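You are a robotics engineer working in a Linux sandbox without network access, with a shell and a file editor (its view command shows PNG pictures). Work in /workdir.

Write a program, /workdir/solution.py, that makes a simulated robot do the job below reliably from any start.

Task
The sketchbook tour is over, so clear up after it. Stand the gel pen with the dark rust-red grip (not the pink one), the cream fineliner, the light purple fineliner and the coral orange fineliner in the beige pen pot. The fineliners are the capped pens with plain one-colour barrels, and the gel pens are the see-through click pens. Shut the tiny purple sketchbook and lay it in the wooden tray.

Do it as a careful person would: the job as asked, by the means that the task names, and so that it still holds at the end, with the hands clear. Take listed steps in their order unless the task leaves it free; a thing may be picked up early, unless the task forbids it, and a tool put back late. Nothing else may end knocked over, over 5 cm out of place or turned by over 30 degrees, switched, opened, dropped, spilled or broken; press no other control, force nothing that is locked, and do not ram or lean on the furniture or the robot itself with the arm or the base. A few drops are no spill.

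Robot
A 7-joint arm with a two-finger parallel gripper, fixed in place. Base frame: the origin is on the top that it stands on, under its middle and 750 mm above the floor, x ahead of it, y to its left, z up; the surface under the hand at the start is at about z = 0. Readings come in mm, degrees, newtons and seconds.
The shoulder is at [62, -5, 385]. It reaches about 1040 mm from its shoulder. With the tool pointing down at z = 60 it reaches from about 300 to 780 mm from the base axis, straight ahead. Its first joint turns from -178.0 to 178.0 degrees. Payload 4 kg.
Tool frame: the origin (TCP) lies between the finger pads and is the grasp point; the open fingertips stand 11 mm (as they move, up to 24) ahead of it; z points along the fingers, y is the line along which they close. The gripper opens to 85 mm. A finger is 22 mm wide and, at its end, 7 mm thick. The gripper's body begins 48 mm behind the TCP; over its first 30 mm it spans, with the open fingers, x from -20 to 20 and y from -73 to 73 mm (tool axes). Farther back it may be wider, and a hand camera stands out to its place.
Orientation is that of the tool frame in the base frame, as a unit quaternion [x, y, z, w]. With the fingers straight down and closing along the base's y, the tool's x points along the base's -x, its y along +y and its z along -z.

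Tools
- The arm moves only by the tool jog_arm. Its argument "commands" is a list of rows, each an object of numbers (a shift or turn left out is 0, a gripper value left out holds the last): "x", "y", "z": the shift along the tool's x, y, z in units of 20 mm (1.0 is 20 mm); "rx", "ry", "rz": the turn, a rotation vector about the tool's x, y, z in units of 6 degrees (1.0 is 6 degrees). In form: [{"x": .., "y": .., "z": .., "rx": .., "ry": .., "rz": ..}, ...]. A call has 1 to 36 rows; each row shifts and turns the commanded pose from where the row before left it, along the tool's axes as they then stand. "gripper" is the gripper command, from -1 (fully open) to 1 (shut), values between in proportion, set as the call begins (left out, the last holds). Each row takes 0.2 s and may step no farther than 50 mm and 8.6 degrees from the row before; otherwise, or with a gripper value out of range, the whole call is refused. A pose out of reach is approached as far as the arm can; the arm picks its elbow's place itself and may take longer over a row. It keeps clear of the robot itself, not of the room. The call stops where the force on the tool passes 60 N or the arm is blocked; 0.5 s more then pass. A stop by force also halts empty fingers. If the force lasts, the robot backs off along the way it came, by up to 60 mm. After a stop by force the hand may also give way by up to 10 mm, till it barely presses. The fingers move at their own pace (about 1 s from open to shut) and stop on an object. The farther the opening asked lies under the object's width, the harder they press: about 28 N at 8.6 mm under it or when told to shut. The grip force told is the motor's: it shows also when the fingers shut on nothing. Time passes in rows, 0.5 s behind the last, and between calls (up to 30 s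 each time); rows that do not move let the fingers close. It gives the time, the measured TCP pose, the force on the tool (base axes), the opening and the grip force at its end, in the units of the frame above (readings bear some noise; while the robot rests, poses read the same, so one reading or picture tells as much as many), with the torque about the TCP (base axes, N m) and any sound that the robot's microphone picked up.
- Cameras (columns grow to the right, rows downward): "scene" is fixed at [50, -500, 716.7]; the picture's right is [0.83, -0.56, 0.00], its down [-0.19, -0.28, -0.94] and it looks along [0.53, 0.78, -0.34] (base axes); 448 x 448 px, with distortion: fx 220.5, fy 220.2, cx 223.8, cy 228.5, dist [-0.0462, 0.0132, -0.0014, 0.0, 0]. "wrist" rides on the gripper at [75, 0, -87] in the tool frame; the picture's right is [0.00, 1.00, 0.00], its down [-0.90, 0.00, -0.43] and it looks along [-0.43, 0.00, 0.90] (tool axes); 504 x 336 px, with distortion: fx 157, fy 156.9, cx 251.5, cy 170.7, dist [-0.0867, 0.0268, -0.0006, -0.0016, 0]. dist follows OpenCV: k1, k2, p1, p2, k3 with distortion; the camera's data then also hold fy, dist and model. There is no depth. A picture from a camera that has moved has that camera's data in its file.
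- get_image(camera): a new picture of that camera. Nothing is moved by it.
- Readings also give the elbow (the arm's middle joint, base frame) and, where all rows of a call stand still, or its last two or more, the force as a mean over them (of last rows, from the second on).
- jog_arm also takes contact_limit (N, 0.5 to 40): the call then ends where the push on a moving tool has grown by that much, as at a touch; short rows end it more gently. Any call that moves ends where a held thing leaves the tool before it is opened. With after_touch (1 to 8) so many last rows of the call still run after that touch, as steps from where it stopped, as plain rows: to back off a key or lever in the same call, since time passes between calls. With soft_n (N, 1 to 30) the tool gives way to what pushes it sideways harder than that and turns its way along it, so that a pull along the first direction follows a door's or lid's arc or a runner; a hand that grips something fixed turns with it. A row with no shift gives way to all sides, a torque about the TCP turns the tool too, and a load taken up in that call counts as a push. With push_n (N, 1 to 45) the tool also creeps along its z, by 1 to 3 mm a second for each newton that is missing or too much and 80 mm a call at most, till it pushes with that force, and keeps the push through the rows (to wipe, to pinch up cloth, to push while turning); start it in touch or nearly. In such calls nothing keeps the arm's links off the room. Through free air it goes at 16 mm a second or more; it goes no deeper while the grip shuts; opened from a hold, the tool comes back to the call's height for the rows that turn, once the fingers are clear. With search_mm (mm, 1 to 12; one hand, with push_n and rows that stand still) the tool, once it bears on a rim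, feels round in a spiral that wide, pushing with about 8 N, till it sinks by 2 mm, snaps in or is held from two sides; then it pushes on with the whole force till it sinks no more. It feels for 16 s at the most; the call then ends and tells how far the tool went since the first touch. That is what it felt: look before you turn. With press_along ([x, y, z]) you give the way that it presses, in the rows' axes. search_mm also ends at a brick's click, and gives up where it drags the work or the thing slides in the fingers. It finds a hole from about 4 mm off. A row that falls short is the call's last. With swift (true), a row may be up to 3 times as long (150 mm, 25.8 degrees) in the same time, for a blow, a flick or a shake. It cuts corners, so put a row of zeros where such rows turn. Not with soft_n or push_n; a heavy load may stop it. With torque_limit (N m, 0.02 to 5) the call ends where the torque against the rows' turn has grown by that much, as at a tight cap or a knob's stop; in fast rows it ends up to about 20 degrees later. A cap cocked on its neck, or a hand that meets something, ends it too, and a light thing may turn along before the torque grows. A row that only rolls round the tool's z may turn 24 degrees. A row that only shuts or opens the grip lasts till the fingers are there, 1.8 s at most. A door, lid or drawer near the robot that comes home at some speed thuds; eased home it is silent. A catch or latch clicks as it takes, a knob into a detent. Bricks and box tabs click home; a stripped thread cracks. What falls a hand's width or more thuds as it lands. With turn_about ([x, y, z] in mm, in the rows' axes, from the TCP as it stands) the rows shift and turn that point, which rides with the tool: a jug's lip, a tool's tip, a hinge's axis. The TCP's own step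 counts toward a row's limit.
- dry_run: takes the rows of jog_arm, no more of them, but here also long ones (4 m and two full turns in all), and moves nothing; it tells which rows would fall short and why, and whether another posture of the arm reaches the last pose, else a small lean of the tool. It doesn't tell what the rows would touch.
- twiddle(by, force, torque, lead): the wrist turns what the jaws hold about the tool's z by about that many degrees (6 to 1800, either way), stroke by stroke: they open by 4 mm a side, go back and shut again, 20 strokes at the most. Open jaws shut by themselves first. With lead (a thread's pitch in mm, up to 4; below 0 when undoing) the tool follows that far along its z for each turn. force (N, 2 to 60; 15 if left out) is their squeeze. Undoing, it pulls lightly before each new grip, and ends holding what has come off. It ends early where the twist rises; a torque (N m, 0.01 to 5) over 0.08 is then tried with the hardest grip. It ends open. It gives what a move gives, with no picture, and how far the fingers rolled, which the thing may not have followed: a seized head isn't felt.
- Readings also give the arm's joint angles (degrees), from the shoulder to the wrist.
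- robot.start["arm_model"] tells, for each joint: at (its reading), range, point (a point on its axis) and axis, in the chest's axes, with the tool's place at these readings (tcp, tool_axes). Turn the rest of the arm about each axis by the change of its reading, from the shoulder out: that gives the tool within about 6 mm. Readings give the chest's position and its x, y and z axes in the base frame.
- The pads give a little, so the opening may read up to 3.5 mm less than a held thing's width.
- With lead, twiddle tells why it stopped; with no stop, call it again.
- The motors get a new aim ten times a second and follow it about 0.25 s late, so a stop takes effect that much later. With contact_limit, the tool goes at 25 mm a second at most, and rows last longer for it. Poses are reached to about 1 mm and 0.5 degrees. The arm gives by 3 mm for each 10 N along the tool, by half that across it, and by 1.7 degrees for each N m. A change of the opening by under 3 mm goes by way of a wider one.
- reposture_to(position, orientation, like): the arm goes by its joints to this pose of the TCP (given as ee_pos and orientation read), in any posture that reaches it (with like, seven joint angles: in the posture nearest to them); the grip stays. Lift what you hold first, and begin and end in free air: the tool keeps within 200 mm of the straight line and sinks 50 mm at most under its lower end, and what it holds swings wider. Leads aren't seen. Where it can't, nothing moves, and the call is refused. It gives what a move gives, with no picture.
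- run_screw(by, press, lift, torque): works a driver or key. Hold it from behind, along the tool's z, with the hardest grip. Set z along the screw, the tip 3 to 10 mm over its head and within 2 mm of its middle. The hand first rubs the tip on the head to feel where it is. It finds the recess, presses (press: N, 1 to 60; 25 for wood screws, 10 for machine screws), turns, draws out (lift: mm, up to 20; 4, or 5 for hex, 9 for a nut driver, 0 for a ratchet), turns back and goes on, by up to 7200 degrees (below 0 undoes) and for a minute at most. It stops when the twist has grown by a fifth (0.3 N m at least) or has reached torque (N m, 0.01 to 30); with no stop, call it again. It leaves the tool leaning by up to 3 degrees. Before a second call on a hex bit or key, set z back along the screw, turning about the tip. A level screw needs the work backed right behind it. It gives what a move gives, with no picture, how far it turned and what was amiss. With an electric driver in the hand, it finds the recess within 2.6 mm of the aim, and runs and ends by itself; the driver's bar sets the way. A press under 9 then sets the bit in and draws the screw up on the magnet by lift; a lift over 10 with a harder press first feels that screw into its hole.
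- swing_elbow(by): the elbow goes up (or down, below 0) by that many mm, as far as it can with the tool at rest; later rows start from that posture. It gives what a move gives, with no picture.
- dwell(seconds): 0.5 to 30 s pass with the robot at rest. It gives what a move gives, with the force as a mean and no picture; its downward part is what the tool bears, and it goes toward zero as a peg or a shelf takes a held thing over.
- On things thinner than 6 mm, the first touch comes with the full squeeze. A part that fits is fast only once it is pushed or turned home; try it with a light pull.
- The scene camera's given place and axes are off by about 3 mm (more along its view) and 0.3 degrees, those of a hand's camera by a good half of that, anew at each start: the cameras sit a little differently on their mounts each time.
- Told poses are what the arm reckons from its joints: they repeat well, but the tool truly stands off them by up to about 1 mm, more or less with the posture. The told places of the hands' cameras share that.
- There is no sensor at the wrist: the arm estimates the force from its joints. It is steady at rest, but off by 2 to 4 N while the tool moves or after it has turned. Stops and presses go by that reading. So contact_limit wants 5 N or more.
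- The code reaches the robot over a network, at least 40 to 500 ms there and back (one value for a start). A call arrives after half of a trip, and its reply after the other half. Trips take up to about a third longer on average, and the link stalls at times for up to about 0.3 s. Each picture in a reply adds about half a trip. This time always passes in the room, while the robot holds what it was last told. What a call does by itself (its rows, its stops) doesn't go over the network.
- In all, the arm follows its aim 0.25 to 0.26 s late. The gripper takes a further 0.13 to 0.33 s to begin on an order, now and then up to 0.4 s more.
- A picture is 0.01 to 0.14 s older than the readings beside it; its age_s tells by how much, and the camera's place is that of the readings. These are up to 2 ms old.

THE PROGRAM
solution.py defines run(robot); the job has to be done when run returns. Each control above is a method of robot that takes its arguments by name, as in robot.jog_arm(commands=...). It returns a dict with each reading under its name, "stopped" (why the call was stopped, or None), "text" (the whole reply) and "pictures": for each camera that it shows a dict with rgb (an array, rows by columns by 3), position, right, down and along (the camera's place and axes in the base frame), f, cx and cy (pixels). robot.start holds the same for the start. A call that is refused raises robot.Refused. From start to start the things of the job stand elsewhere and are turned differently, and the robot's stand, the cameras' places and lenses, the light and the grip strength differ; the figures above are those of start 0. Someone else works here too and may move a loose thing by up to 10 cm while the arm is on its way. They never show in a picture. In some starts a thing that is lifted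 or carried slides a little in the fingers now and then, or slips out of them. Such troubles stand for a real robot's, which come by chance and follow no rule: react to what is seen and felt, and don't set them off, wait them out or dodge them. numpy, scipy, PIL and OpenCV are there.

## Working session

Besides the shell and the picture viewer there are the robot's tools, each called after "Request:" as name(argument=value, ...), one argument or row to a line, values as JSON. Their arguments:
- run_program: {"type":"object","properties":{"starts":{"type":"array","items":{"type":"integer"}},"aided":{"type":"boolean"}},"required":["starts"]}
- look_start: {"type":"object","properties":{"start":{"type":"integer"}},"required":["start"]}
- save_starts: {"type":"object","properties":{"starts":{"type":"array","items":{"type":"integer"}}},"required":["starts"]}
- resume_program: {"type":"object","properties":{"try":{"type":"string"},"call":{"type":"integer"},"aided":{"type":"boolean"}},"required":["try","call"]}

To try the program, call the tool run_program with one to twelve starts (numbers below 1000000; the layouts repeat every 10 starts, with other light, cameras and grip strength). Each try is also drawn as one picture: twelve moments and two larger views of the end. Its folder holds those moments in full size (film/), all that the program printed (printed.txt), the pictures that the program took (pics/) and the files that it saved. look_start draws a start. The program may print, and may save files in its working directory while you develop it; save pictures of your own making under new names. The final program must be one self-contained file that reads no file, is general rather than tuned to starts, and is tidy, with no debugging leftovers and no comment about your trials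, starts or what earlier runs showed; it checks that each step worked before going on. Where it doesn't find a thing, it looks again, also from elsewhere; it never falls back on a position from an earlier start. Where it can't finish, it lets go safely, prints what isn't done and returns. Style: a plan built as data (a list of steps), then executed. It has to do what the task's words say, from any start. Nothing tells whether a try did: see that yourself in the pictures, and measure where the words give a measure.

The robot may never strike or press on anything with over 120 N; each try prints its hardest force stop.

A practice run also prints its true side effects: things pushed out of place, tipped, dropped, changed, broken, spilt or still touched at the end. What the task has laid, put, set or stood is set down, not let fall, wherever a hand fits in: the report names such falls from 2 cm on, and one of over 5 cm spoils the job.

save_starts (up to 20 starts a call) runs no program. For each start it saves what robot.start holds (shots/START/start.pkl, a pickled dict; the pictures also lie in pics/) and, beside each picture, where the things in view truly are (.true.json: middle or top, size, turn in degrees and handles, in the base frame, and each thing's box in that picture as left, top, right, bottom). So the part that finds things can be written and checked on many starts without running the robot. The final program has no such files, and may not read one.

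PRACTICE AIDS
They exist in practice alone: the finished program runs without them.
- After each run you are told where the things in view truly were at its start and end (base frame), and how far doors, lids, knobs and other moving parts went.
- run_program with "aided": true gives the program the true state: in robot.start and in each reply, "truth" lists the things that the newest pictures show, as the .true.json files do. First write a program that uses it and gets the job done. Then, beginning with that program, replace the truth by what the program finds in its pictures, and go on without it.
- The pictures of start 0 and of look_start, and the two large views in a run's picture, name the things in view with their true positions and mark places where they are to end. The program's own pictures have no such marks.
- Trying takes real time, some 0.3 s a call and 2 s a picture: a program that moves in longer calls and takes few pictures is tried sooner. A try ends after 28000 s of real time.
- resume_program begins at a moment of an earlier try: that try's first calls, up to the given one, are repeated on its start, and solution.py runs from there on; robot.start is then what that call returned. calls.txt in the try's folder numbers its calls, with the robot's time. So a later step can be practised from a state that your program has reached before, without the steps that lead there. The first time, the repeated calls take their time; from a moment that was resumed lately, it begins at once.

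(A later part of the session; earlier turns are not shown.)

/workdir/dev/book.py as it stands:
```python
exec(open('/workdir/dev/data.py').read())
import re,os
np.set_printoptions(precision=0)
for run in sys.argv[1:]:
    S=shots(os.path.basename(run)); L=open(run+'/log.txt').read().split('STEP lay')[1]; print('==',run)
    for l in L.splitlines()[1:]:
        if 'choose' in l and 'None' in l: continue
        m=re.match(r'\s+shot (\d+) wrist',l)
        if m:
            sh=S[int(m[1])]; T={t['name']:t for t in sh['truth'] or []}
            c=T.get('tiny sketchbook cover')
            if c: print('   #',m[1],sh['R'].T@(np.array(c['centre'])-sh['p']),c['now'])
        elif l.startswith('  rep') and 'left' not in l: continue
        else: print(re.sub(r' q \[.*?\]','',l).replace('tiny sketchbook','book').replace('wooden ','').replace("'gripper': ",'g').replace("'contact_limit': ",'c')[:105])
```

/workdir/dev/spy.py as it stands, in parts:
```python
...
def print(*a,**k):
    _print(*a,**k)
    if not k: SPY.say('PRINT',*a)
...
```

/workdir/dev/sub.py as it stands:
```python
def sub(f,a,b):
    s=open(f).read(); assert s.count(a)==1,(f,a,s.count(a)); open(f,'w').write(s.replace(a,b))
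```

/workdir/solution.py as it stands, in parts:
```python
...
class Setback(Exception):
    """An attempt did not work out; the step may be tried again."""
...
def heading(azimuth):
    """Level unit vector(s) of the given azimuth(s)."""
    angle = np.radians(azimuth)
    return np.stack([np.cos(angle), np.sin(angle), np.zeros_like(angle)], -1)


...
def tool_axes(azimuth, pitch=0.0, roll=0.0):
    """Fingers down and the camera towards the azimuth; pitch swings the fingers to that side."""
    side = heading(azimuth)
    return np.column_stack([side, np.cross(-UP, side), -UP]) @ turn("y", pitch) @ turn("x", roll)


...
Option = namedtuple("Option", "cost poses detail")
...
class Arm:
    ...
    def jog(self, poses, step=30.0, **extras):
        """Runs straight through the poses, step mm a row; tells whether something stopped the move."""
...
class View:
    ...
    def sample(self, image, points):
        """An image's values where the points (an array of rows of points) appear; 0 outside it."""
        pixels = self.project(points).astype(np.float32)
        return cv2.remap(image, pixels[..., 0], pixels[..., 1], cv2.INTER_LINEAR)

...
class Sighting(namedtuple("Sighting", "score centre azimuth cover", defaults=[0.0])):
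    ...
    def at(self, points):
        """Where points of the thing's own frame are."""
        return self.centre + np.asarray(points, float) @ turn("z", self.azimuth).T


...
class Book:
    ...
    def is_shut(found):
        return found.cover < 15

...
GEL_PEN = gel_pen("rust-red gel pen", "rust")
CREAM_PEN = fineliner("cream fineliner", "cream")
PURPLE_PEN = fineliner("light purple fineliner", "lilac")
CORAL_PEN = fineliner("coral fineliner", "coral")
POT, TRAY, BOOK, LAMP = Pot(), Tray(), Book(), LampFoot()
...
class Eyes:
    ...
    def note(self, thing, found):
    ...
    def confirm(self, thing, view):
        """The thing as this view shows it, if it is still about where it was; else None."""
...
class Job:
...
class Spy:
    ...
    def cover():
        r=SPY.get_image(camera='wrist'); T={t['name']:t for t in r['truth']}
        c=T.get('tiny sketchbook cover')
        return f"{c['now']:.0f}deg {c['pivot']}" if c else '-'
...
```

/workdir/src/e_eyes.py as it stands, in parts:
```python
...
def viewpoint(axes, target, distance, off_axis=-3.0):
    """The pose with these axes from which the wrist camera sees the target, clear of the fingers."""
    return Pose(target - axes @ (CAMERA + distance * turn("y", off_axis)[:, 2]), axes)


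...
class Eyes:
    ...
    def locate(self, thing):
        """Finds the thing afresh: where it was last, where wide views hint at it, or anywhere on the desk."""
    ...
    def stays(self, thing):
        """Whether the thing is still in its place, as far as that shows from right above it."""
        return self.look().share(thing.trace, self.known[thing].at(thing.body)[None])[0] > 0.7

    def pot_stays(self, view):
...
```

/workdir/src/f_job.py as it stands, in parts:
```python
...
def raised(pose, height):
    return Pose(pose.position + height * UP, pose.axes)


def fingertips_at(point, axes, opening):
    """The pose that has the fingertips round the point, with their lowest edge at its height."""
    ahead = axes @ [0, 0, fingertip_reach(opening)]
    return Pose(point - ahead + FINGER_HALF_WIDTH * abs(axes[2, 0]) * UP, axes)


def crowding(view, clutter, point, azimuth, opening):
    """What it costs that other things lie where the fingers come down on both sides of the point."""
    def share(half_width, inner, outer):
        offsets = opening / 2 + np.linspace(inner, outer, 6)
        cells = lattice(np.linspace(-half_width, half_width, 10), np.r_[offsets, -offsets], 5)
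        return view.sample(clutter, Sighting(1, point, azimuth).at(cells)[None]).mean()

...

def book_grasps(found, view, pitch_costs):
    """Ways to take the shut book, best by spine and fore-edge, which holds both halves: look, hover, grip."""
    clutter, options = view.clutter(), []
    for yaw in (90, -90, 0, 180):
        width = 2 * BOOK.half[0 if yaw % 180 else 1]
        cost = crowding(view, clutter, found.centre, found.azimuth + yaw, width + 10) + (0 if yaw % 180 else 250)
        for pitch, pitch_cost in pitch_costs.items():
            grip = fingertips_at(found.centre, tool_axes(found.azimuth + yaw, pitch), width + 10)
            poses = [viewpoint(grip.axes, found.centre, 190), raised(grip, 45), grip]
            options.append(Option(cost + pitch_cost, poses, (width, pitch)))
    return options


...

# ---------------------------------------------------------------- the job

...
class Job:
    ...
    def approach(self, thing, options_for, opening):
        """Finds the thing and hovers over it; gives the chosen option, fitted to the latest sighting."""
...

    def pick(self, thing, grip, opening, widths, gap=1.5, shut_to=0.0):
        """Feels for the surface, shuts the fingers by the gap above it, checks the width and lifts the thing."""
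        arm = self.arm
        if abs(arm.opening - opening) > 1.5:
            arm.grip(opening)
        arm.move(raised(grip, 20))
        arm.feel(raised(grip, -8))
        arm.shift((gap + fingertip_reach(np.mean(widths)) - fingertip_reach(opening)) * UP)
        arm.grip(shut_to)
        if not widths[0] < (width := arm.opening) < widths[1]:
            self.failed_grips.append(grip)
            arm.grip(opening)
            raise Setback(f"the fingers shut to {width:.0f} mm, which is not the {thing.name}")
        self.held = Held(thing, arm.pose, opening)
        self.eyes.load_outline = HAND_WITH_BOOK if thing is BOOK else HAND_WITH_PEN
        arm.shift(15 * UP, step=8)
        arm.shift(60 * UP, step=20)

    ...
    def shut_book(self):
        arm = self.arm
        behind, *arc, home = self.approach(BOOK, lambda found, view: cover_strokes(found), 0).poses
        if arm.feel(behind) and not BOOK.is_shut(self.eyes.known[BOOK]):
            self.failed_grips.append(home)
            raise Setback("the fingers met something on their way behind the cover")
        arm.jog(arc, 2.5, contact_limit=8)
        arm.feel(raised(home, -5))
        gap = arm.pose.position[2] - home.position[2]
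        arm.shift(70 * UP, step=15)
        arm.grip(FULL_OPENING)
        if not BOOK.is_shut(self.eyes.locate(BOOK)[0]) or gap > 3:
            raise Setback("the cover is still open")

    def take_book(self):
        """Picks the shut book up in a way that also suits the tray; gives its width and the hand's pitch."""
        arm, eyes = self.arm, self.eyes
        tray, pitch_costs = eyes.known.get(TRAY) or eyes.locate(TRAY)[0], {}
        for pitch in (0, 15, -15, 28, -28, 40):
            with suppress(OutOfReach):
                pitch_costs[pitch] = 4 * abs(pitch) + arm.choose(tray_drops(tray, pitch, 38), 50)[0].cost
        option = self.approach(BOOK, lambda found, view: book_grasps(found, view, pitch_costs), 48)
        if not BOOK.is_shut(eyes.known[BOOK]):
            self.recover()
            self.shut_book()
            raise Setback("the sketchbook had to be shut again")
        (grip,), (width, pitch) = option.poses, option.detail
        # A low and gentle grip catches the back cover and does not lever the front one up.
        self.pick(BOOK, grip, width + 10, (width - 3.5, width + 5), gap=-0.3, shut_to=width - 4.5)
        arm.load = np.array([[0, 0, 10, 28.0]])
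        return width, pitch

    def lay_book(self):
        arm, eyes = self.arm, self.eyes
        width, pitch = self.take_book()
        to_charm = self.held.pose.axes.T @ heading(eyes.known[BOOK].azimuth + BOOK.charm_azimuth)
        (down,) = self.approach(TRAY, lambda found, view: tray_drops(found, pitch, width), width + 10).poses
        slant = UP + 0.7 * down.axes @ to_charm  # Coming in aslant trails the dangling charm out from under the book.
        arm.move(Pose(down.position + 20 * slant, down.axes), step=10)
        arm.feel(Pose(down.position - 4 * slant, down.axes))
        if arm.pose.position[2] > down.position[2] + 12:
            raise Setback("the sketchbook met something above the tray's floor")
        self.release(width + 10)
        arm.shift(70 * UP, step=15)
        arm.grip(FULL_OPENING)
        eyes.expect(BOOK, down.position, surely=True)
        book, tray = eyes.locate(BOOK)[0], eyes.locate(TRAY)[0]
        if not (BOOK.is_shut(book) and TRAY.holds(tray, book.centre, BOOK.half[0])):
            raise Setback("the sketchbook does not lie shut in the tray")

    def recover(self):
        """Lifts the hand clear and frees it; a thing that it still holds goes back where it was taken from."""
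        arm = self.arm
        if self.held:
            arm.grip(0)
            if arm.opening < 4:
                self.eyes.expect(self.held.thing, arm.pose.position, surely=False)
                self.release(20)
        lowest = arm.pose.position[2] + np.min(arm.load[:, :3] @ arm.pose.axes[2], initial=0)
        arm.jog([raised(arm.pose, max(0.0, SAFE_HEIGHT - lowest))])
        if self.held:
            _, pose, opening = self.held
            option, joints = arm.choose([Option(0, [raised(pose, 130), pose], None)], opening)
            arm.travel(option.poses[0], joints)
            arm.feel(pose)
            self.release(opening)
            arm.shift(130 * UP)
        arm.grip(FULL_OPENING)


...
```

```bash
cd /workdir; cp -r src src_v2; python - <<'E'
exec(open('dev/sub.py').read())
f='src/f_job.py'
s=open(f).read()
a=s.index("def book_grasps"); b=s.index("# ---------------------------------------------------------------- the job")
s=s[:a]+'''def book_grasps(found, view):
    """Ways to take the shut book: look, hover, grip. Head and foot hold best; a squeeze across the spine opens it."""
    clutter, options = view.clutter(), []
    for yaw in (0, 180, 90, -90):
        width = 2 * BOOK.half[0 if yaw % 180 else 1]
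        cost = crowding(view, clutter, found.centre, found.azimuth + yaw, width + 10) + (400 if yaw % 180 else 0)
        for pitch in (0, 15, -15, 28):
            grip = fingertips_at(found.centre, tool_axes(found.azimuth + yaw, pitch), width + 10)
            poses = [viewpoint(grip.axes, found.centre, 190), raised(grip, 45), grip]
            options.append(Option(cost + 12 * abs(pitch), poses, (width, pitch)))
    return options


def tray_drops(found, pitch, width):
    """Ways to lay the book, taken at this pitch, in the tray: look, hover, set down. It is best kept low."""
    options = []
    for along, yaw, tilt in product((0, -22, 22, -42, 42), range(0, 360, 30), (0, 8, -8, 16, -16, 24)):
        axes = tool_axes(found.azimuth + yaw, pitch + tilt)
        down = fingertips_at(found.at([along, 0, TRAY.floor]), axes, width)
        extent = np.abs(heading(yaw)[:2]) @ TRAY.half
        look, hover = viewpoint(axes, found.centre, 2.9 * extent), raised(down, 42)
        poses = [raised(look, max(0.0, hover.position[2] - look.position[2])), hover, down]
        options.append(Option(abs(along) + extent + 6 * abs(tilt), poses, None))
    return options


'''+s[b:]
a=s.index("    def take_book"); b=s.index("    def lay_book")
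s=s[:a]+'''    def take_book(self):
        """Picks the shut book up; gives its width and the hand's pitch."""
        arm, eyes = self.arm, self.eyes
        if TRAY not in eyes.known:
            eyes.locate(TRAY)
        option = self.approach(BOOK, book_grasps, 2 * BOOK.half[1] + 10)
        if not BOOK.is_shut(eyes.known[BOOK]):
            self.recover()
            self.shut_book()
            raise Setback("the sketchbook had to be shut again")
        (grip,), (width, pitch) = option.poses, option.detail
        self.pick(BOOK, grip, width + 10, (width - 7, width + 3), gap=-0.3)  # So low as to catch the back cover.
        arm.load = np.array([[0, 0, 10, 28.0]])
        return width, pitch

'''+s[b:]
open(f,'w').write(s)
sub(f,"gap=1.5, shut_to=0.0):","gap=1.5):")
sub(f,"arm.grip(shut_to)","arm.grip(0)")
sub(f,"        arm.jog(arc, 2.5, contact_limit=8)\n","        arm.jog(arc[:-3], 13)  # Briskly over the top: a slow push there can slide the whole book along.\n        arm.jog(arc[-3:], 2.5, contact_limit=8)\n")
f='src/e_eyes.py'
sub(f,"""        return self.look().share(thing.trace, self.known[thing].at(thing.body)[None])[0] > 0.7
""","""        view, points = self.look(), self.known[thing].at(thing.body)[None]
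        return view.sample(view.seen, points).mean() < 1 / 3 or view.share(thing.trace, points)[0] > 0.7
""")
E
cat src/*.py dev/spy.py > solution.py; python -c "import ast;ast.parse(open('/workdir/solution.py').read())"
```

```text
(no output)
```

Request:
run_program(
  starts=[100,101,102,105,109],
  aided=true,
)

```text
start 100: the program ran to its end; ended at 335 s after 179 calls; force stops 0; side effects: none; picture: runs/015_start100/film.png
truly, at the start (base frame, mm): gel pen middle [730.0, 280.0, 6.0], turned 38.0 degrees; pen pot middle [409.0, 75.0, 44.0], turned 96.0 degrees; fineliner pen middle [487.0, 272.0, 5.0], turned -33.0 degrees; fineliner pen middle [515.0, 268.0, 5.0], turned -44.0 degrees; fineliner pen middle [497.0, 234.0, 5.0], turned 135.0 degrees; tiny sketchbook cover middle [613.0, 205.0, 18.0], turned to 115.0 degrees (shut 0.0, open 180.0); wooden display tray middle [897.0, 31.0, 9.0], turned -15.0 degrees; watercolour card middle [300.0, 170.0, 0.0], turned -5.0 degrees
truly, at the end (base frame, mm): pen pot middle [409.0, 75.0, 44.0], turned 96.0 degrees; fineliner pen middle [411.0, 51.0, 75.0], turned -152.0 degrees; tiny sketchbook cover middle [858.0, 42.0, 14.0], turned to -0.0 degrees (shut 0.0, open 180.0); wooden display tray middle [898.0, 31.0, 9.0], turned -15.0 degrees; tiny sketchbook charm middle [887.0, 66.0, 10.0], turned to -0.0 degrees (shut -70.0, open 70.0); drawing card middle [900.0, 165.0, 0.0], turned 4.0 degrees; gel pen middle [695.0, 232.0, 7.0], turned -132.0 degrees; cobalt gel pen middle [657.0, 229.0, 7.0], turned -119.0 degrees; light gel pen middle [719.0, 257.0, 6.0], turned 44.0 degrees; navy gel pen middle [694.0, 261.0, 6.0], turned 46.0 degrees; fineliner pen middle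 [562.0, 259.0, 5.0], turned -59.0 degrees; tiny notebook cover middle [883.0, 302.0, 7.0], turned to -0.0 degrees (shut 0.0, open 180.0); tiny notebook middle [884.0, 303.0, 3.0], turned -8.0 degrees; tiny notebook charm middle [910.0, 329.0, 5.0], turned to 0.0 degrees (shut -70.0, open 70.0); picture card middle [1135.0, 165.0, 0.0], turned 9.0 degrees
truly, parts that move: tiny sketchbook cover turns from 0 (shut) to 180 (open) degrees: 115 at the start, -0 to 115 on the way, -0 at the end; fourteenth tiny sketchbook leaf turns from 0 (shut) to 180 (open) degrees: -0 at the start, -0 to -0 on the way, -0 at the end; tiny notebook cover turns from 0 (shut) to 180 (open) degrees: -0 at the start, -0 to -0 on the way, -0 at the end; lamp arm turns from 0 (shut) to 50 (open) degrees: -0 at the start, -0 to -0 on the way, -0 at the end; tiny sketchbook charm turns from -70 (shut) to 70 (open) degrees: 0 at the start, -70 to 0.3 on the way, -0 at the end; navy pen button slides from 0 (shut) to 6 (open) mm: -0 at the start, -0 to -0 on the way, -0 at the end; sky pen button slides from 0 (shut) to 6 (open) mm: -0 at the start, -0 to -0 on the way, -0 at the end; rust pen button slides from 0 (shut) to 6 (open) mm: -0 at the start, -0 to -0 on the way, -0 at the end
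All done.

start 101: the program ran to its end; ended at 380 s after 187 calls; force stops 0; side effects: none; picture: runs/015_start101/film.png
truly, at the start (base frame, mm): gel pen middle [531.0, 134.0, 6.0], turned -97.0 degrees; pen pot middle [584.0, 598.0, 44.0], turned -86.0 degrees; fineliner pen middle [696.0, 312.0, 5.0], turned -168.0 degrees; fineliner pen middle [674.0, 295.0, 5.0], turned -179.0 degrees; fineliner pen middle [663.0, 332.0, 5.0], turned 0.0 degrees; tiny sketchbook cover middle [560.0, 270.0, 18.0], turned to 115.0 degrees (shut 0.0, open 180.0); wooden display tray middle [295.0, 268.0, 9.0], turned -97.0 degrees; tiny notebook cover middle [438.0, 10.0, 7.0], turned to -0.0 degrees (shut 0.0, open 180.0); fineliner pen middle [659.0, -65.0, 5.0], turned 47.0 degrees; fineliner pen middle [669.0, -43.0, 5.0], turned 46.0 degrees; fineliner pen middle [679.0, -22.0, 5.0], turned 44.0 degrees; light gel pen middle [521.0, 158.0, 6.0], turned -92.0 degrees; tin lid middle [354.0, -85.0, 26.0], turned -125.0 degrees; navy gel pen middle [543.0, 173.0, 6.0], turned -89.0 degrees; pen cap middle [708.0, -83.0, 6.0], turned 46.0 degrees; pen cap middle [717.0, -63.0, 6.0], turned 44.0 degrees
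truly, at the end (base frame, mm): gel pen middle [585.0, 606.0, 58.0], turned -27.0 degrees; pen pot middle [584.0, 598.0, 44.0], turned -86.0 degrees; fineliner pen middle [572.0, 618.0, 74.0], turned 3.0 degrees; fineliner pen middle [595.0, 620.0, 74.0], turned -7.0 degrees; fineliner pen middle [562.0, 612.0, 76.0], turned -1.0 degrees; tiny sketchbook cover middle [295.0, 268.0, 14.0], turned to -0.0 degrees (shut 0.0, open 180.0); tiny sketchbook middle [295.0, 268.0, 8.0], turned -7.0 degrees; wooden display tray middle [294.0, 268.0, 9.0], turned -97.0 degrees; drawing card middle [329.0, 96.0, 0.0], turned -131.0 degrees; gel pen middle [521.0, 194.0, 7.0], turned 93.0 degrees; light gel pen middle [521.0, 158.0, 6.0], turned -92.0 degrees; cobalt gel pen middle [546.0, 222.0, 7.0], turned 106.0 degrees; navy gel pen middle [543.0, 173.0, 6.0], turned -89.0 degrees; drawing card middle [244.0, 18.0, 0.0], turned -142.0 degrees; tiny notebook cover middle [438.0, 10.0, 7.0], turned to -0.0 degrees (shut 0.0, open 180.0); tiny notebook middle [438.0, 10.0, 3.0], turned -143.0 degrees
truly, parts that move: tiny sketchbook cover turns from 0 (shut) to 180 (open) degrees: 115 at the start, -0 to 115 on the way, -0 at the end; tiny notebook cover turns from 0 (shut) to 180 (open) degrees: -0 at the start, -0 to -0 on the way, -0 at the end; fourteenth tiny sketchbook leaf turns from 0 (shut) to 180 (open) degrees: -0 at the start, -0 to -0 on the way, -0 at the end; tiny sketchbook charm turns from -70 (shut) to 70 (open) degrees: 0 at the start, -70 to 0.3 on the way, -0 at the end; navy pen button slides from 0 (shut) to 6 (open) mm: -0 at the start, -0 to -0 on the way, -0 at the end; sky pen button slides from 0 (shut) to 6 (open) mm: -0 at the start, -0 to -0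 on the way, -0 at the end; rust pen button slides from 0 (shut) to 6 (open) mm: -0 at the start, -0 to -0 on the way, -0 at the end; cobalt pen button slides from 0 (shut) to 6 (open) mm: -0 at the start, -0 to -0 on the way, -0 at the end
All done.

start 102: the program ran to its end; ended at 311 s after 171 calls; force stops 0; side effects: none; picture: runs/015_start102/film.png
truly, at the start (base frame, mm): gel pen middle [531.0, 134.0, 6.0], turned -97.0 degrees; pen pot middle [520.0, 629.0, 44.0], turned 127.0 degrees; fineliner pen middle [696.0, 312.0, 5.0], turned -168.0 degrees; fineliner pen middle [674.0, 295.0, 5.0], turned -179.0 degrees; fineliner pen middle [663.0, 332.0, 5.0], turned 0.0 degrees; tiny sketchbook cover middle [560.0, 270.0, 18.0], turned to 115.0 degrees (shut 0.0, open 180.0); wooden display tray middle [373.0, 355.0, 9.0], turned 66.0 degrees; tin lid middle [354.0, -85.0, 26.0], turned -125.0 degrees; stapler lever middle [492.0, -266.0, 35.0], turned to -9.0 degrees (shut -9.0, open 0.0); round tin middle [354.0, -85.0, 14.0], turned -125.0 degrees; tiny notebook cover middle [438.0, 10.0, 7.0], turned to -0.0 degrees (shut 0.0, open 180.0); embosser lever middle [402.0, -360.0, 54.0], turned to -14.0 degrees (shut -14.0, open 0.0); stapler middle [495.0, -269.0, 17.0], turned -135.0 degrees; eraser middle [262.0, -148.0, 6.0], turned -65.0 degrees
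truly, at the end (base frame, mm): gel pen middle [522.0, 637.0, 58.0], turned -17.0 degrees; pen pot middle [520.0, 629.0, 44.0], turned 127.0 degrees; fineliner pen middle [509.0, 647.0, 73.0], turned 3.0 degrees; fineliner pen middle [532.0, 651.0, 74.0], turned -2.0 degrees; fineliner pen middle [499.0, 645.0, 77.0], turned 2.0 degrees; tiny sketchbook cover middle [375.0, 356.0, 14.0], turned to -0.0 degrees (shut 0.0, open 180.0); tiny sketchbook middle [375.0, 356.0, 8.0], turned -24.0 degrees; wooden display tray middle [373.0, 355.0, 9.0], turned 66.0 degrees; cobalt gel pen middle [546.0, 222.0, 7.0], turned 106.0 degrees; gel pen middle [521.0, 194.0, 7.0], turned 93.0 degrees; light gel pen middle [521.0, 158.0, 6.0], turned -92.0 degrees; navy gel pen middle [543.0, 173.0, 6.0], turned -89.0 degrees; fineliner pen middle [635.0, 268.0, 5.0], turned 165.0 degrees; drawing card middle [329.0, 96.0, 0.0], turned -131.0 degrees; tiny notebook cover middle [438.0, 10.0, 7.0], turned to -0.0 degrees (shut 0.0, open 180.0); drawing card middle [244.0, 18.0, 0.0], turned -142.0 degrees
truly, parts that move: tiny sketchbook cover turns from 0 (shut) to 180 (open) degrees: 115 at the start, -0 to 115 on the way, -0 at the end; stapler lever turns from -9 (shut) to 0 (open) degrees: -9 at the start, -9 to -9 on the way, -9 at the end; tiny notebook cover turns from 0 (shut) to 180 (open) degrees: -0 at the start, -0 to -0 on the way, -0 at the end; embosser lever turns from -14 (shut) to 0 (open) degrees: -14 at the start, -14 to -14 on the way, -14 at the end; fourteenth tiny sketchbook leaf turns from 0 (shut) to 180 (open) degrees: -0 at the start, -0 to -0 on the way, -0 at the end; tiny sketchbook charm turns from -70 (shut) to 70 (open) degrees: 0 at the start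, -70 to 0.3 on the way, -0 at the end; navy pen button slides from 0 (shut) to 6 (open) mm: -0 at the start, -0 to -0 on the way, -0 at the end; sky pen button slides from 0 (shut) to 6 (open) mm: -0 at the start, -0 to -0 on the way, -0 at the end
All done.

start 105: the program ran to its end; ended at 330 s after 170 calls; force stops 0; side effects: none; picture: runs/015_start105/film.png
truly, at the start (base frame, mm): gel pen middle [630.0, 280.0, 6.0], turned 38.0 degrees; pen pot middle [402.0, 5.0, 44.0], turned 176.0 degrees; fineliner pen middle [387.0, 272.0, 5.0], turned -33.0 degrees; fineliner pen middle [415.0, 268.0, 5.0], turned -44.0 degrees; fineliner pen middle [397.0, 234.0, 5.0], turned 135.0 degrees; tiny sketchbook cover middle [513.0, 205.0, 18.0], turned to 115.0 degrees (shut 0.0, open 180.0); tiny sketchbook middle [486.0, 205.0, 3.0], turned 1.0 degrees; wooden display tray middle [823.0, -76.0, 9.0], turned -29.0 degrees; lamp arm middle [381.0, 518.0, 428.0], turned to -0.0 degrees (shut 0.0, open 50.0); pen cap middle [416.0, 233.0, 6.0], turned -60.0 degrees; pen cap middle [375.0, 228.0, 6.0], turned -44.0 degrees; fourteenth tiny sketchbook leaf middle [486.0, 205.0, 9.0], turned to -0.0 degrees (shut 0.0, open 180.0); pen cap middle [356.0, 225.0, 6.0], turned -33.0 degrees; pen cap middle [437.0, 276.0, 6.0], turned 135.0 degrees; fineliner pen middle [462.0, 259.0, 5.0], turned -60.0 degrees; cobalt gel pen middle [557.0, 229.0, 7.0], turned -119.0 degrees
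truly, at the end (base frame, mm): pen pot middle [402.0, 5.0, 44.0], turned 176.0 degrees; tiny sketchbook cover middle [805.0, -66.0, 14.0], turned to -0.0 degrees (shut 0.0, open 180.0); wooden display tray middle [823.0, -77.0, 9.0], turned -29.0 degrees; drawing card middle [800.0, 165.0, 0.0], turned 4.0 degrees; coral pen button middle [646.0, 187.0, 5.0], slid to -0.0 (shut 0.0, open 6.0); drawing card middle [915.0, 160.0, 0.0], turned -7.0 degrees; cobalt pen button middle [617.0, 196.0, 5.0], slid to -0.0 (shut 0.0, open 6.0); gel pen middle [595.0, 232.0, 7.0], turned -132.0 degrees; cobalt gel pen middle [557.0, 229.0, 7.0], turned -119.0 degrees; light gel pen middle [619.0, 256.0, 6.0], turned 44.0 degrees; navy gel pen middle [594.0, 261.0, 6.0], turned 46.0 degrees
truly, parts that move: tiny sketchbook cover turns from 0 (shut) to 180 (open) degrees: 115 at the start, -0 to 115 on the way, -0 at the end; lamp arm turns from 0 (shut) to 50 (open) degrees: -0 at the start, -0 to -0 on the way, -0 at the end; fourteenth tiny sketchbook leaf turns from 0 (shut) to 180 (open) degrees: -0 at the start, -0 to -0 on the way, -0 at the end; coral pen button slides from 0 (shut) to 6 (open) mm: -0 at the start, -0 to -0 on the way, -0 at the end; tiny notebook cover turns from 0 (shut) to 180 (open) degrees: -0 at the start, -0 to -0 on the way, -0 at the end; tiny sketchbook charm turns from -70 (shut) to 70 (open) degrees: 0 at the start, -70 to 0.4 on the way, -0 at the end; navy pen button slides from 0 (shut) to 6 (open) mm: -0 at the start, -0 to -0 on the way, -0 at the end; rust pen button slides from 0 (shut) to 6 (open) mm: -0 at the start, -0 to -0 on the way, -0 at the end
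All done.

start 109: the program ran to its end; ended at 342 s after 175 calls; force stops 0; side effects: none; picture: runs/015_start109/film.png
truly, at the start (base frame, mm): gel pen middle [531.0, 134.0, 6.0], turned -97.0 degrees; pen pot middle [330.0, 414.0, 44.0], turned -157.0 degrees; fineliner pen middle [696.0, 312.0, 5.0], turned -168.0 degrees; fineliner pen middle [674.0, 295.0, 5.0], turned -179.0 degrees; fineliner pen middle [663.0, 332.0, 5.0], turned 0.0 degrees; tiny sketchbook cover middle [560.0, 270.0, 18.0], turned to 115.0 degrees (shut 0.0, open 180.0); wooden display tray middle [160.0, 288.0, 9.0], turned -165.0 degrees; tin lid middle [354.0, -85.0, 26.0], turned -125.0 degrees; stapler lever middle [492.0, -266.0, 35.0], turned to -9.0 degrees (shut -9.0, open 0.0); tiny notebook cover middle [438.0, 10.0, 7.0], turned to -0.0 degrees (shut 0.0, open 180.0); round tin middle [354.0, -85.0, 14.0], turned -125.0 degrees; fineliner pen middle [659.0, -65.0, 5.0], turned 47.0 degrees; stapler middle [495.0, -269.0, 17.0], turned -135.0 degrees; fineliner pen middle [669.0, -43.0, 5.0], turned 46.0 degrees; fineliner pen middle [679.0, -22.0, 5.0], turned 44.0 degrees; embosser lever middle [402.0, -360.0, 54.0], turned to -14.0 degrees (shut -14.0, open 0.0)
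truly, at the end (base frame, mm): gel pen middle [328.0, 420.0, 58.0], turned 28.0 degrees; pen pot middle [330.0, 414.0, 44.0], turned -157.0 degrees; fineliner pen middle [310.0, 424.0, 73.0], turned 26.0 degrees; fineliner pen middle [329.0, 437.0, 73.0], turned 26.0 degrees; fineliner pen middle [304.0, 415.0, 76.0], turned 31.0 degrees; tiny sketchbook cover middle [158.0, 290.0, 14.0], turned to -0.0 degrees (shut 0.0, open 180.0); tiny sketchbook middle [158.0, 290.0, 8.0], turned 105.0 degrees; wooden display tray middle [162.0, 288.0, 9.0], turned -165.0 degrees; rust pen button middle [304.0, 453.0, 114.0], slid to -0.0 (shut 0.0, open 6.0); drawing card middle [329.0, 96.0, 0.0], turned -131.0 degrees; drawing card middle [244.0, 18.0, 0.0], turned -142.0 degrees; gel pen middle [521.0, 194.0, 7.0], turned 93.0 degrees; light gel pen middle [521.0, 159.0, 6.0], turned -91.0 degrees; cobalt gel pen middle [546.0, 222.0, 7.0], turned 106.0 degrees; navy gel pen middle [543.0, 173.0, 6.0], turned -89.0 degrees; tin lid middle [354.0, -85.0, 26.0], turned -125.0 degrees
truly, parts that move: tiny sketchbook cover turns from 0 (shut) to 180 (open) degrees: 115 at the start, -0 to 115 on the way, -0 at the end; stapler lever turns from -9 (shut) to 0 (open) degrees: -9 at the start, -9 to -9 on the way, -9 at the end; tiny notebook cover turns from 0 (shut) to 180 (open) degrees: -0 at the start, -0 to -0 on the way, -0 at the end; embosser lever turns from -14 (shut) to 0 (open) degrees: -14 at the start, -14 to -14 on the way, -14 at the end; fourteenth tiny sketchbook leaf turns from 0 (shut) to 180 (open) degrees: -0 at the start, -0 to -0 on the way, -0 at the end; tiny sketchbook charm turns from -70 (shut) to 70 (open) degrees: 0 at the start, -70 to 0.3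 on the way, -0 at the end; sky pen button slides from 0 (shut) to 6 (open) mm: -0 at the start, -0 to -0 on the way, -0 at the end; rust pen button slides from 0 (shut) to 6 (open) mm: -0 at the start, -0 to -0 on the way, -0 at the end
All done.
```

```bash
cd /workdir; for s in 100 101 102 105 109; do python dev/book.py runs/015_start$s | grep -v "^  jog  \|stays" | sed '/STEP press/,$d' | cut -c1-90; done
```

```text
== runs/015_start100
   # 35 [65. -1. 88.] -0.0
    find book 0.96 [584.3 205.5   0. ] az 180.6 c 0 0.9s
    choose cost 0 (np.float64(53.0), 0) [ 24.  49.   0.  95.  -0.  37. -23.] 0.0s
   # 36 [65.  0. 93.] -0.0
    find book 0.96 [585.1 204.6   0. ] az 180.6 c 0 1.1s
  jog {g-0.48} 272.2 [519.2, 204.9, 101.5] F [-0.3, -0.1, 1.1] w 63.4  
   # 37 [-2. -0. 55.] -0.0
  jog {c6.0} 277.9 [584.3, 204.7, 17.9] F [-0.4, -0.1, 1.4] w 63.7 stopped in row 12: the 
  jog {g1.0} 281.0 [584.8, 204.7, 21.4] F [-1.1, -0.4, 2.4] w 49.2  
   # 38 [-1. -1. 11.] 0.0
    find tray 0.98 [896.7  31.    0. ] az 165.0 c 0 0.1s
   # 39 [-1. -1. 13.] 0.1
  jog {c6.0} 295.4 [850.8, 43.2, 31.1] F [1.0, -0.7, 0.7] w 49.2 stopped in row 13: the fo
  jog {g-0.48} 296.8 [851.7, 44.0, 29.8] F [0.5, -1.3, -0.2] w 63.4  
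  jog {g-1.0} 299.7 [852.0, 43.7, 100.5] F [0.5, -1.4, 0.8] w 85.1  
   # 40 [111.   2.  81.] -0.0
    find book 0.95 [857.3  41.5   5. ] az 164.4 c 0 1.1s
   # 41 [ 24. -12. 186.] -0.0
    find tray 0.87 [899.2  31.5   0. ] az 165.2 c 0 0.2s
== runs/015_start101
   # 39 [64.  1. 88.] -0.0
    find book 0.96 [582.6 293.5   0. ] az 45.5 c 0 1.0s
    choose cost 0 (np.float64(53.0), 0) [27. 51.  0. 87.  0. 41. 18.] 0.0s
   # 40 [64. -1. 93.] -0.0
    find book 0.95 [581.8 294.2   0. ] az 45.6 c 0 0.6s
  jog {g-0.48} 313.7 [536.9, 247.1, 101.6] F [2.3, 0.0, -1.0] w 63.2  
   # 41 [-1.  1. 55.] -0.0
  jog {c6.0} 319.6 [582.0, 294.2, 17.9] F [-1.6, -1.8, 2.0] w 63.2 stopped in row 11: the 
  jog {g1.0} 322.7 [582.6, 294.2, 21.0] F [-0.9, -2.0, 3.3] w 49.3  
   # 42 [-2.  1. 12.] -0.0
    find tray 0.96 [293.7 267.8   0. ] az 83.0 c 0 0.2s
   # 43 [-2.  1. 12.] -0.0
  jog {c6.0} 338.2 [293.4, 267.6, 26.3] F [-0.5, 1.4, -0.7] w 49.3 stopped in row 12: the 
  jog {g-0.48} 339.7 [293.6, 267.9, 26.3] F [-0.6, 1.4, -1.5] w 63.2  
  jog {g-1.0} 342.8 [293.3, 268.5, 96.5] F [-0.8, 1.0, -1.7] w 85.3  
   # 44 [64.  1. 82.] 0.3
    find book 0.92 [293.8 268.4   5. ] az -6.9 c 0 1.4s
   # 45 [ 58.   2. 192.] 0.3
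    find tray 0.82 [291.4 268.4   0. ] az 83.0 c 0 0.2s
== runs/015_start102
   # 33 [63.  1. 89.] -0.0
    find book 0.95 [580.2 291.9   0. ] az 45.6 c 0 1.0s
    choose cost 0 (np.float64(53.0), 0) [27. 51.  0. 88.  0. 41. 18.] 0.0s
   # 34 [62.  0. 93.] -0.0
    find book 0.94 [580.2 292.1   0. ] az 45.6 c 0 0.7s
  jog {g-0.48} 256.4 [534.6, 245.8, 101.3] F [0.6, 0.2, 0.0] w 63.2  
   # 35 [-2.  1. 55.] -0.0
  jog {c6.0} 261.6 [580.5, 292.1, 18.2] F [-1.2, -0.7, 1.6] w 63.2 stopped in row 12: the 
  jog {g1.0} 264.2 [581.2, 291.9, 21.5] F [-0.7, 0.2, 2.8] w 49.3  
   # 36 [-2. -0. 12.] 0.1
    find tray 0.97 [372.8 355.4   0. ] az 65.2 c 0 0.2s
   # 37 [-1.  0. 12.] 0.1
  jog {c6.0} 277.9 [373.2, 355.9, 26.4] F [0.6, -0.1, 1.4] w 49.3 stopped in row 12: the f
  jog {g-0.48} 279.1 [373.2, 355.9, 26.2] F [0.1, 0.1, 0.1] w 63.2  
  jog {g-1.0} 282.0 [373.0, 356.0, 96.6] F [0.5, -0.2, -0.9] w 85.3  
   # 38 [64.  1. 83.] 0.0
    find book 0.91 [373.2 356.    5. ] az -25.9 c 0 1.4s
   # 39 [ 58.   1. 193.] 0.0
    find tray 0.83 [370.8 355.6   0. ] az 65.2 c 0 0.2s
== runs/015_start105
   # 35 [64.  1. 88.] -0.0
    find book 0.96 [481.3 206.7   0. ] az 180.5 c 0 1.0s
    choose cost 0 (np.float64(53.0), 0) [ 30.  42.   0. 114.  -0.  24. -29.] 0.0s
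   # 36 [67.  2. 92.] -0.0
    find book 0.96 [482.4 205.5   0. ] az 181.2 c 0 0.7s
  jog {g-0.48} 265.9 [416.5, 206.0, 101.4] F [0.0, 1.6, 0.2] w 63.3  
   # 37 [ 1.  0. 55.] -0.0
  jog {c6.0} 271.2 [481.8, 205.1, 18.1] F [-0.8, 0.9, 2.1] w 63.3 stopped in row 11: the f
  jog {g1.0} 274.2 [481.9, 205.3, 21.4] F [-1.0, 0.0, 4.3] w 49.2  
   # 38 [ 2.  1. 12.] 0.0
    find tray 0.95 [822.9 -74.9   0. ] az 150.8 c 0 0.2s
   # 39 [ 2.  2. 13.] 0.1
  jog {c6.0} 288.7 [801.5, -62.6, 28.7] F [1.3, -1.2, 0.4] w 49.2 stopped in row 13: the f
  jog {g-0.48} 290.0 [802.0, -61.9, 28.4] F [1.6, -0.4, 0.5] w 63.3  
  jog {g-1.0} 293.5 [801.9, -62.5, 98.4] F [1.2, -1.9, -0.6] w 85.1  
   # 40 [69.  2. 81.] 0.5
    find book 0.95 [805.1 -64.    5. ] az 150.3 c 0 0.7s
   # 41 [107.  -7. 191.] 0.5
    find tray 0.87 [823.7 -75.6   0. ] az 150.8 c 0 0.2s
== runs/015_start109
   # 35 [63.  0. 88.] -0.0
    find book 0.95 [581.  290.8   0. ] az 45.8 c 0 1.1s
    choose cost 0 (np.float64(53.0), 0) [27. 51.  0. 88.  0. 41. 19.] 0.0s
   # 36 [62. -0. 93.] -0.0
    find book 0.95 [581.  291.1   0. ] az 45.6 c 0 1.1s
  jog {g-0.48} 261.1 [536.0, 244.4, 101.7] F [1.0, 0.0, -1.3] w 63.2  
   # 37 [-2.  0. 55.] -0.0
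  jog {c6.0} 266.7 [581.5, 291.0, 18.3] F [-0.7, -0.2, 1.8] w 63.2 stopped in row 12: the 
  jog {g1.0} 269.6 [581.6, 290.6, 21.7] F [0.0, -0.8, 3.4] w 49.1  
reposture_to REFUSED it found no way there; nothing moved
   # 38 [-3. -1. 13.] 0.0
    find tray 0.98 [159.9 287.2   0. ] az 14.5 c 0 0.2s
   # 39 [-2.  0. 12.] 0.0
  jog {c6.0} 291.3 [157.8, 290.4, 28.9] F [-1.1, 0.9, 0.4] w 49.1 stopped in row 10: the f
  jog {g-0.48} 292.6 [157.8, 290.4, 28.9] F [-1.3, 0.9, -0.2] w 63.2  
  jog {g-1.0} 295.8 [158.3, 290.7, 98.9] F [-0.8, -0.1, 0.0] w 85.2  
   # 40 [105.   1.  83.] 0.3
    find book 0.92 [158.7 288.3   5. ] az 104.0 c 0 0.8s
   # 41 [123.  -2. 193.] 0.3
    find tray 0.84 [163.6 286.5   0. ] az 14.8 c 0 0.2s
```

View /workdir/runs/015_start109/film.png

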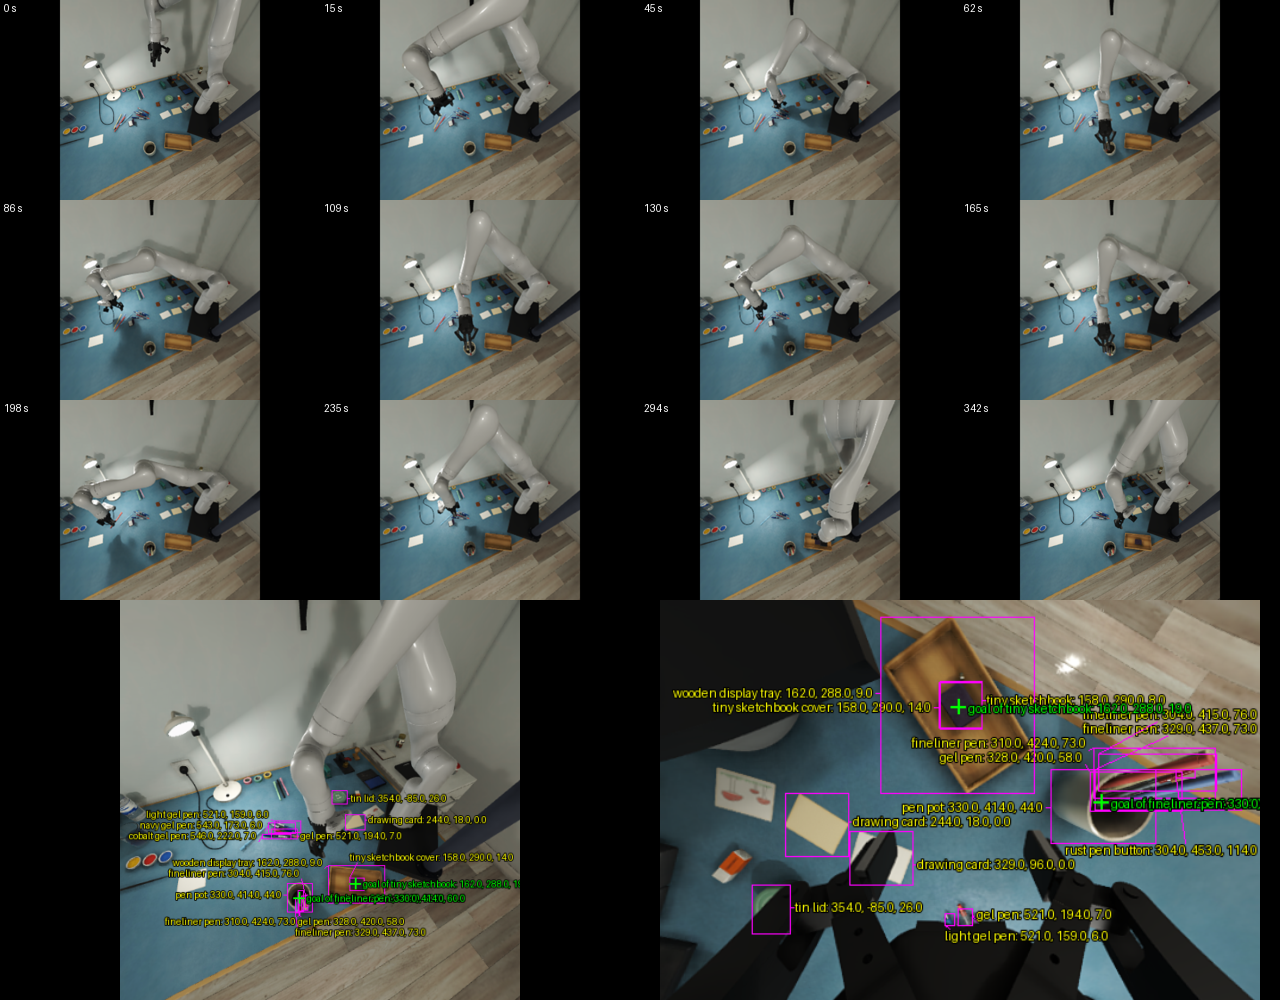

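```bash
cd /workdir; cat > dev/chaos.py <<'E'

# dev only: fakes stale sightings and slips to exercise the recovery code
_run2=run
def run(robot):
    seed=int(abs(robot.start['pictures']['scene']['f'])*1000)%100000+SALT
    rng=np.random.default_rng(seed)
    things=[GEL_PEN,CREAM_PEN,PURPLE_PEN,CORAL_PEN,BOOK]
    def off(): return rng.uniform(15,100)*heading(rng.uniform(0,360))
    plan={}
    if 'move' in MODES:
        for t in things: plan[t]=rng.choice(['A','B','C','-'])
        plan[POT]=rng.integers(0,4); plan[TRAY]='A'
    slips={t:rng.integers(1,5) for t in things if rng.random()<PSLIP} if 'slip' in MODES else {}
    st={'fool':None,'count':0,'pens':0}
    oa=Job.approach
    def approach(job,thing,options_for,opening):
        st['job']=job; eyes=job.eyes; mode=plan.pop(thing,'-') if thing is not BOOK or rng.random()<0.6 else '-'
        d=off()
        if mode=='A':
            print('CHAOS A',thing.name,d)
            if job.held: eyes.note(thing,eyes.known[thing]._replace(centre=eyes.known[thing].centre+d))
            else:
                def loc(t):
                    del eyes.locate; f,v=eyes.locate(t); return eyes.note(t,f._replace(centre=f.centre+d)),v
                eyes.locate=loc
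        if mode in 'BC':
            print('CHAOS',mode,thing.name,d)
            def conf(t,v):
                del eyes.confirm; f=eyes.confirm(t,v); return f and eyes.note(t,f._replace(centre=f.centre+d))
            eyes.confirm=conf
        if mode=='C':
            def stays(t):
                del eyes.stays; return True
            eyes.stays=stays
        return oa(job,thing,options_for,opening)
    Job.approach=approach
    oi=Job.insert_pen
    def insert_pen(job,*a):
        if plan.get(POT)==st['pens']:
            d=off(); print('CHAOS pot',d); job.eyes.note(POT,job.eyes.known[POT]._replace(centre=job.eyes.known[POT].centre+d))
        st['pens']+=1
        return oi(job,*a)
    Job.insert_pen=insert_pen
    class R:
        start=robot.start; Refused=robot.Refused
        def __getattr__(s,n):
            f=getattr(robot,n)
            def call(**kw):
                r=f(**kw); job=st.get('job')
                if n in('jog_arm','reposture_to') and job:
                    st['count']=st['count']+1 if job.held else 0
                    if job.held and slips.get(job.held.thing)==st['count']:
                        del slips[job.held.thing]; print('CHAOS slip',job.held.thing.name,r['ee_pos'])
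                        robot.jog_arm(commands=[{}],gripper=1-2*(r['gripper_width']+6)/85)
                        r=dict(robot.jog_arm(commands=[{}],gripper=1)); r['stopped']='the held thing left the tool' if rng.random()<0.7 else None
                return r
            return call
    _run2(R())
E
(cat src/*.py dev/spy.py; echo "MODES=['move'];SALT=0;PSLIP=0"; cat dev/chaos.py) > solution.py
```

```text
(no output)
```

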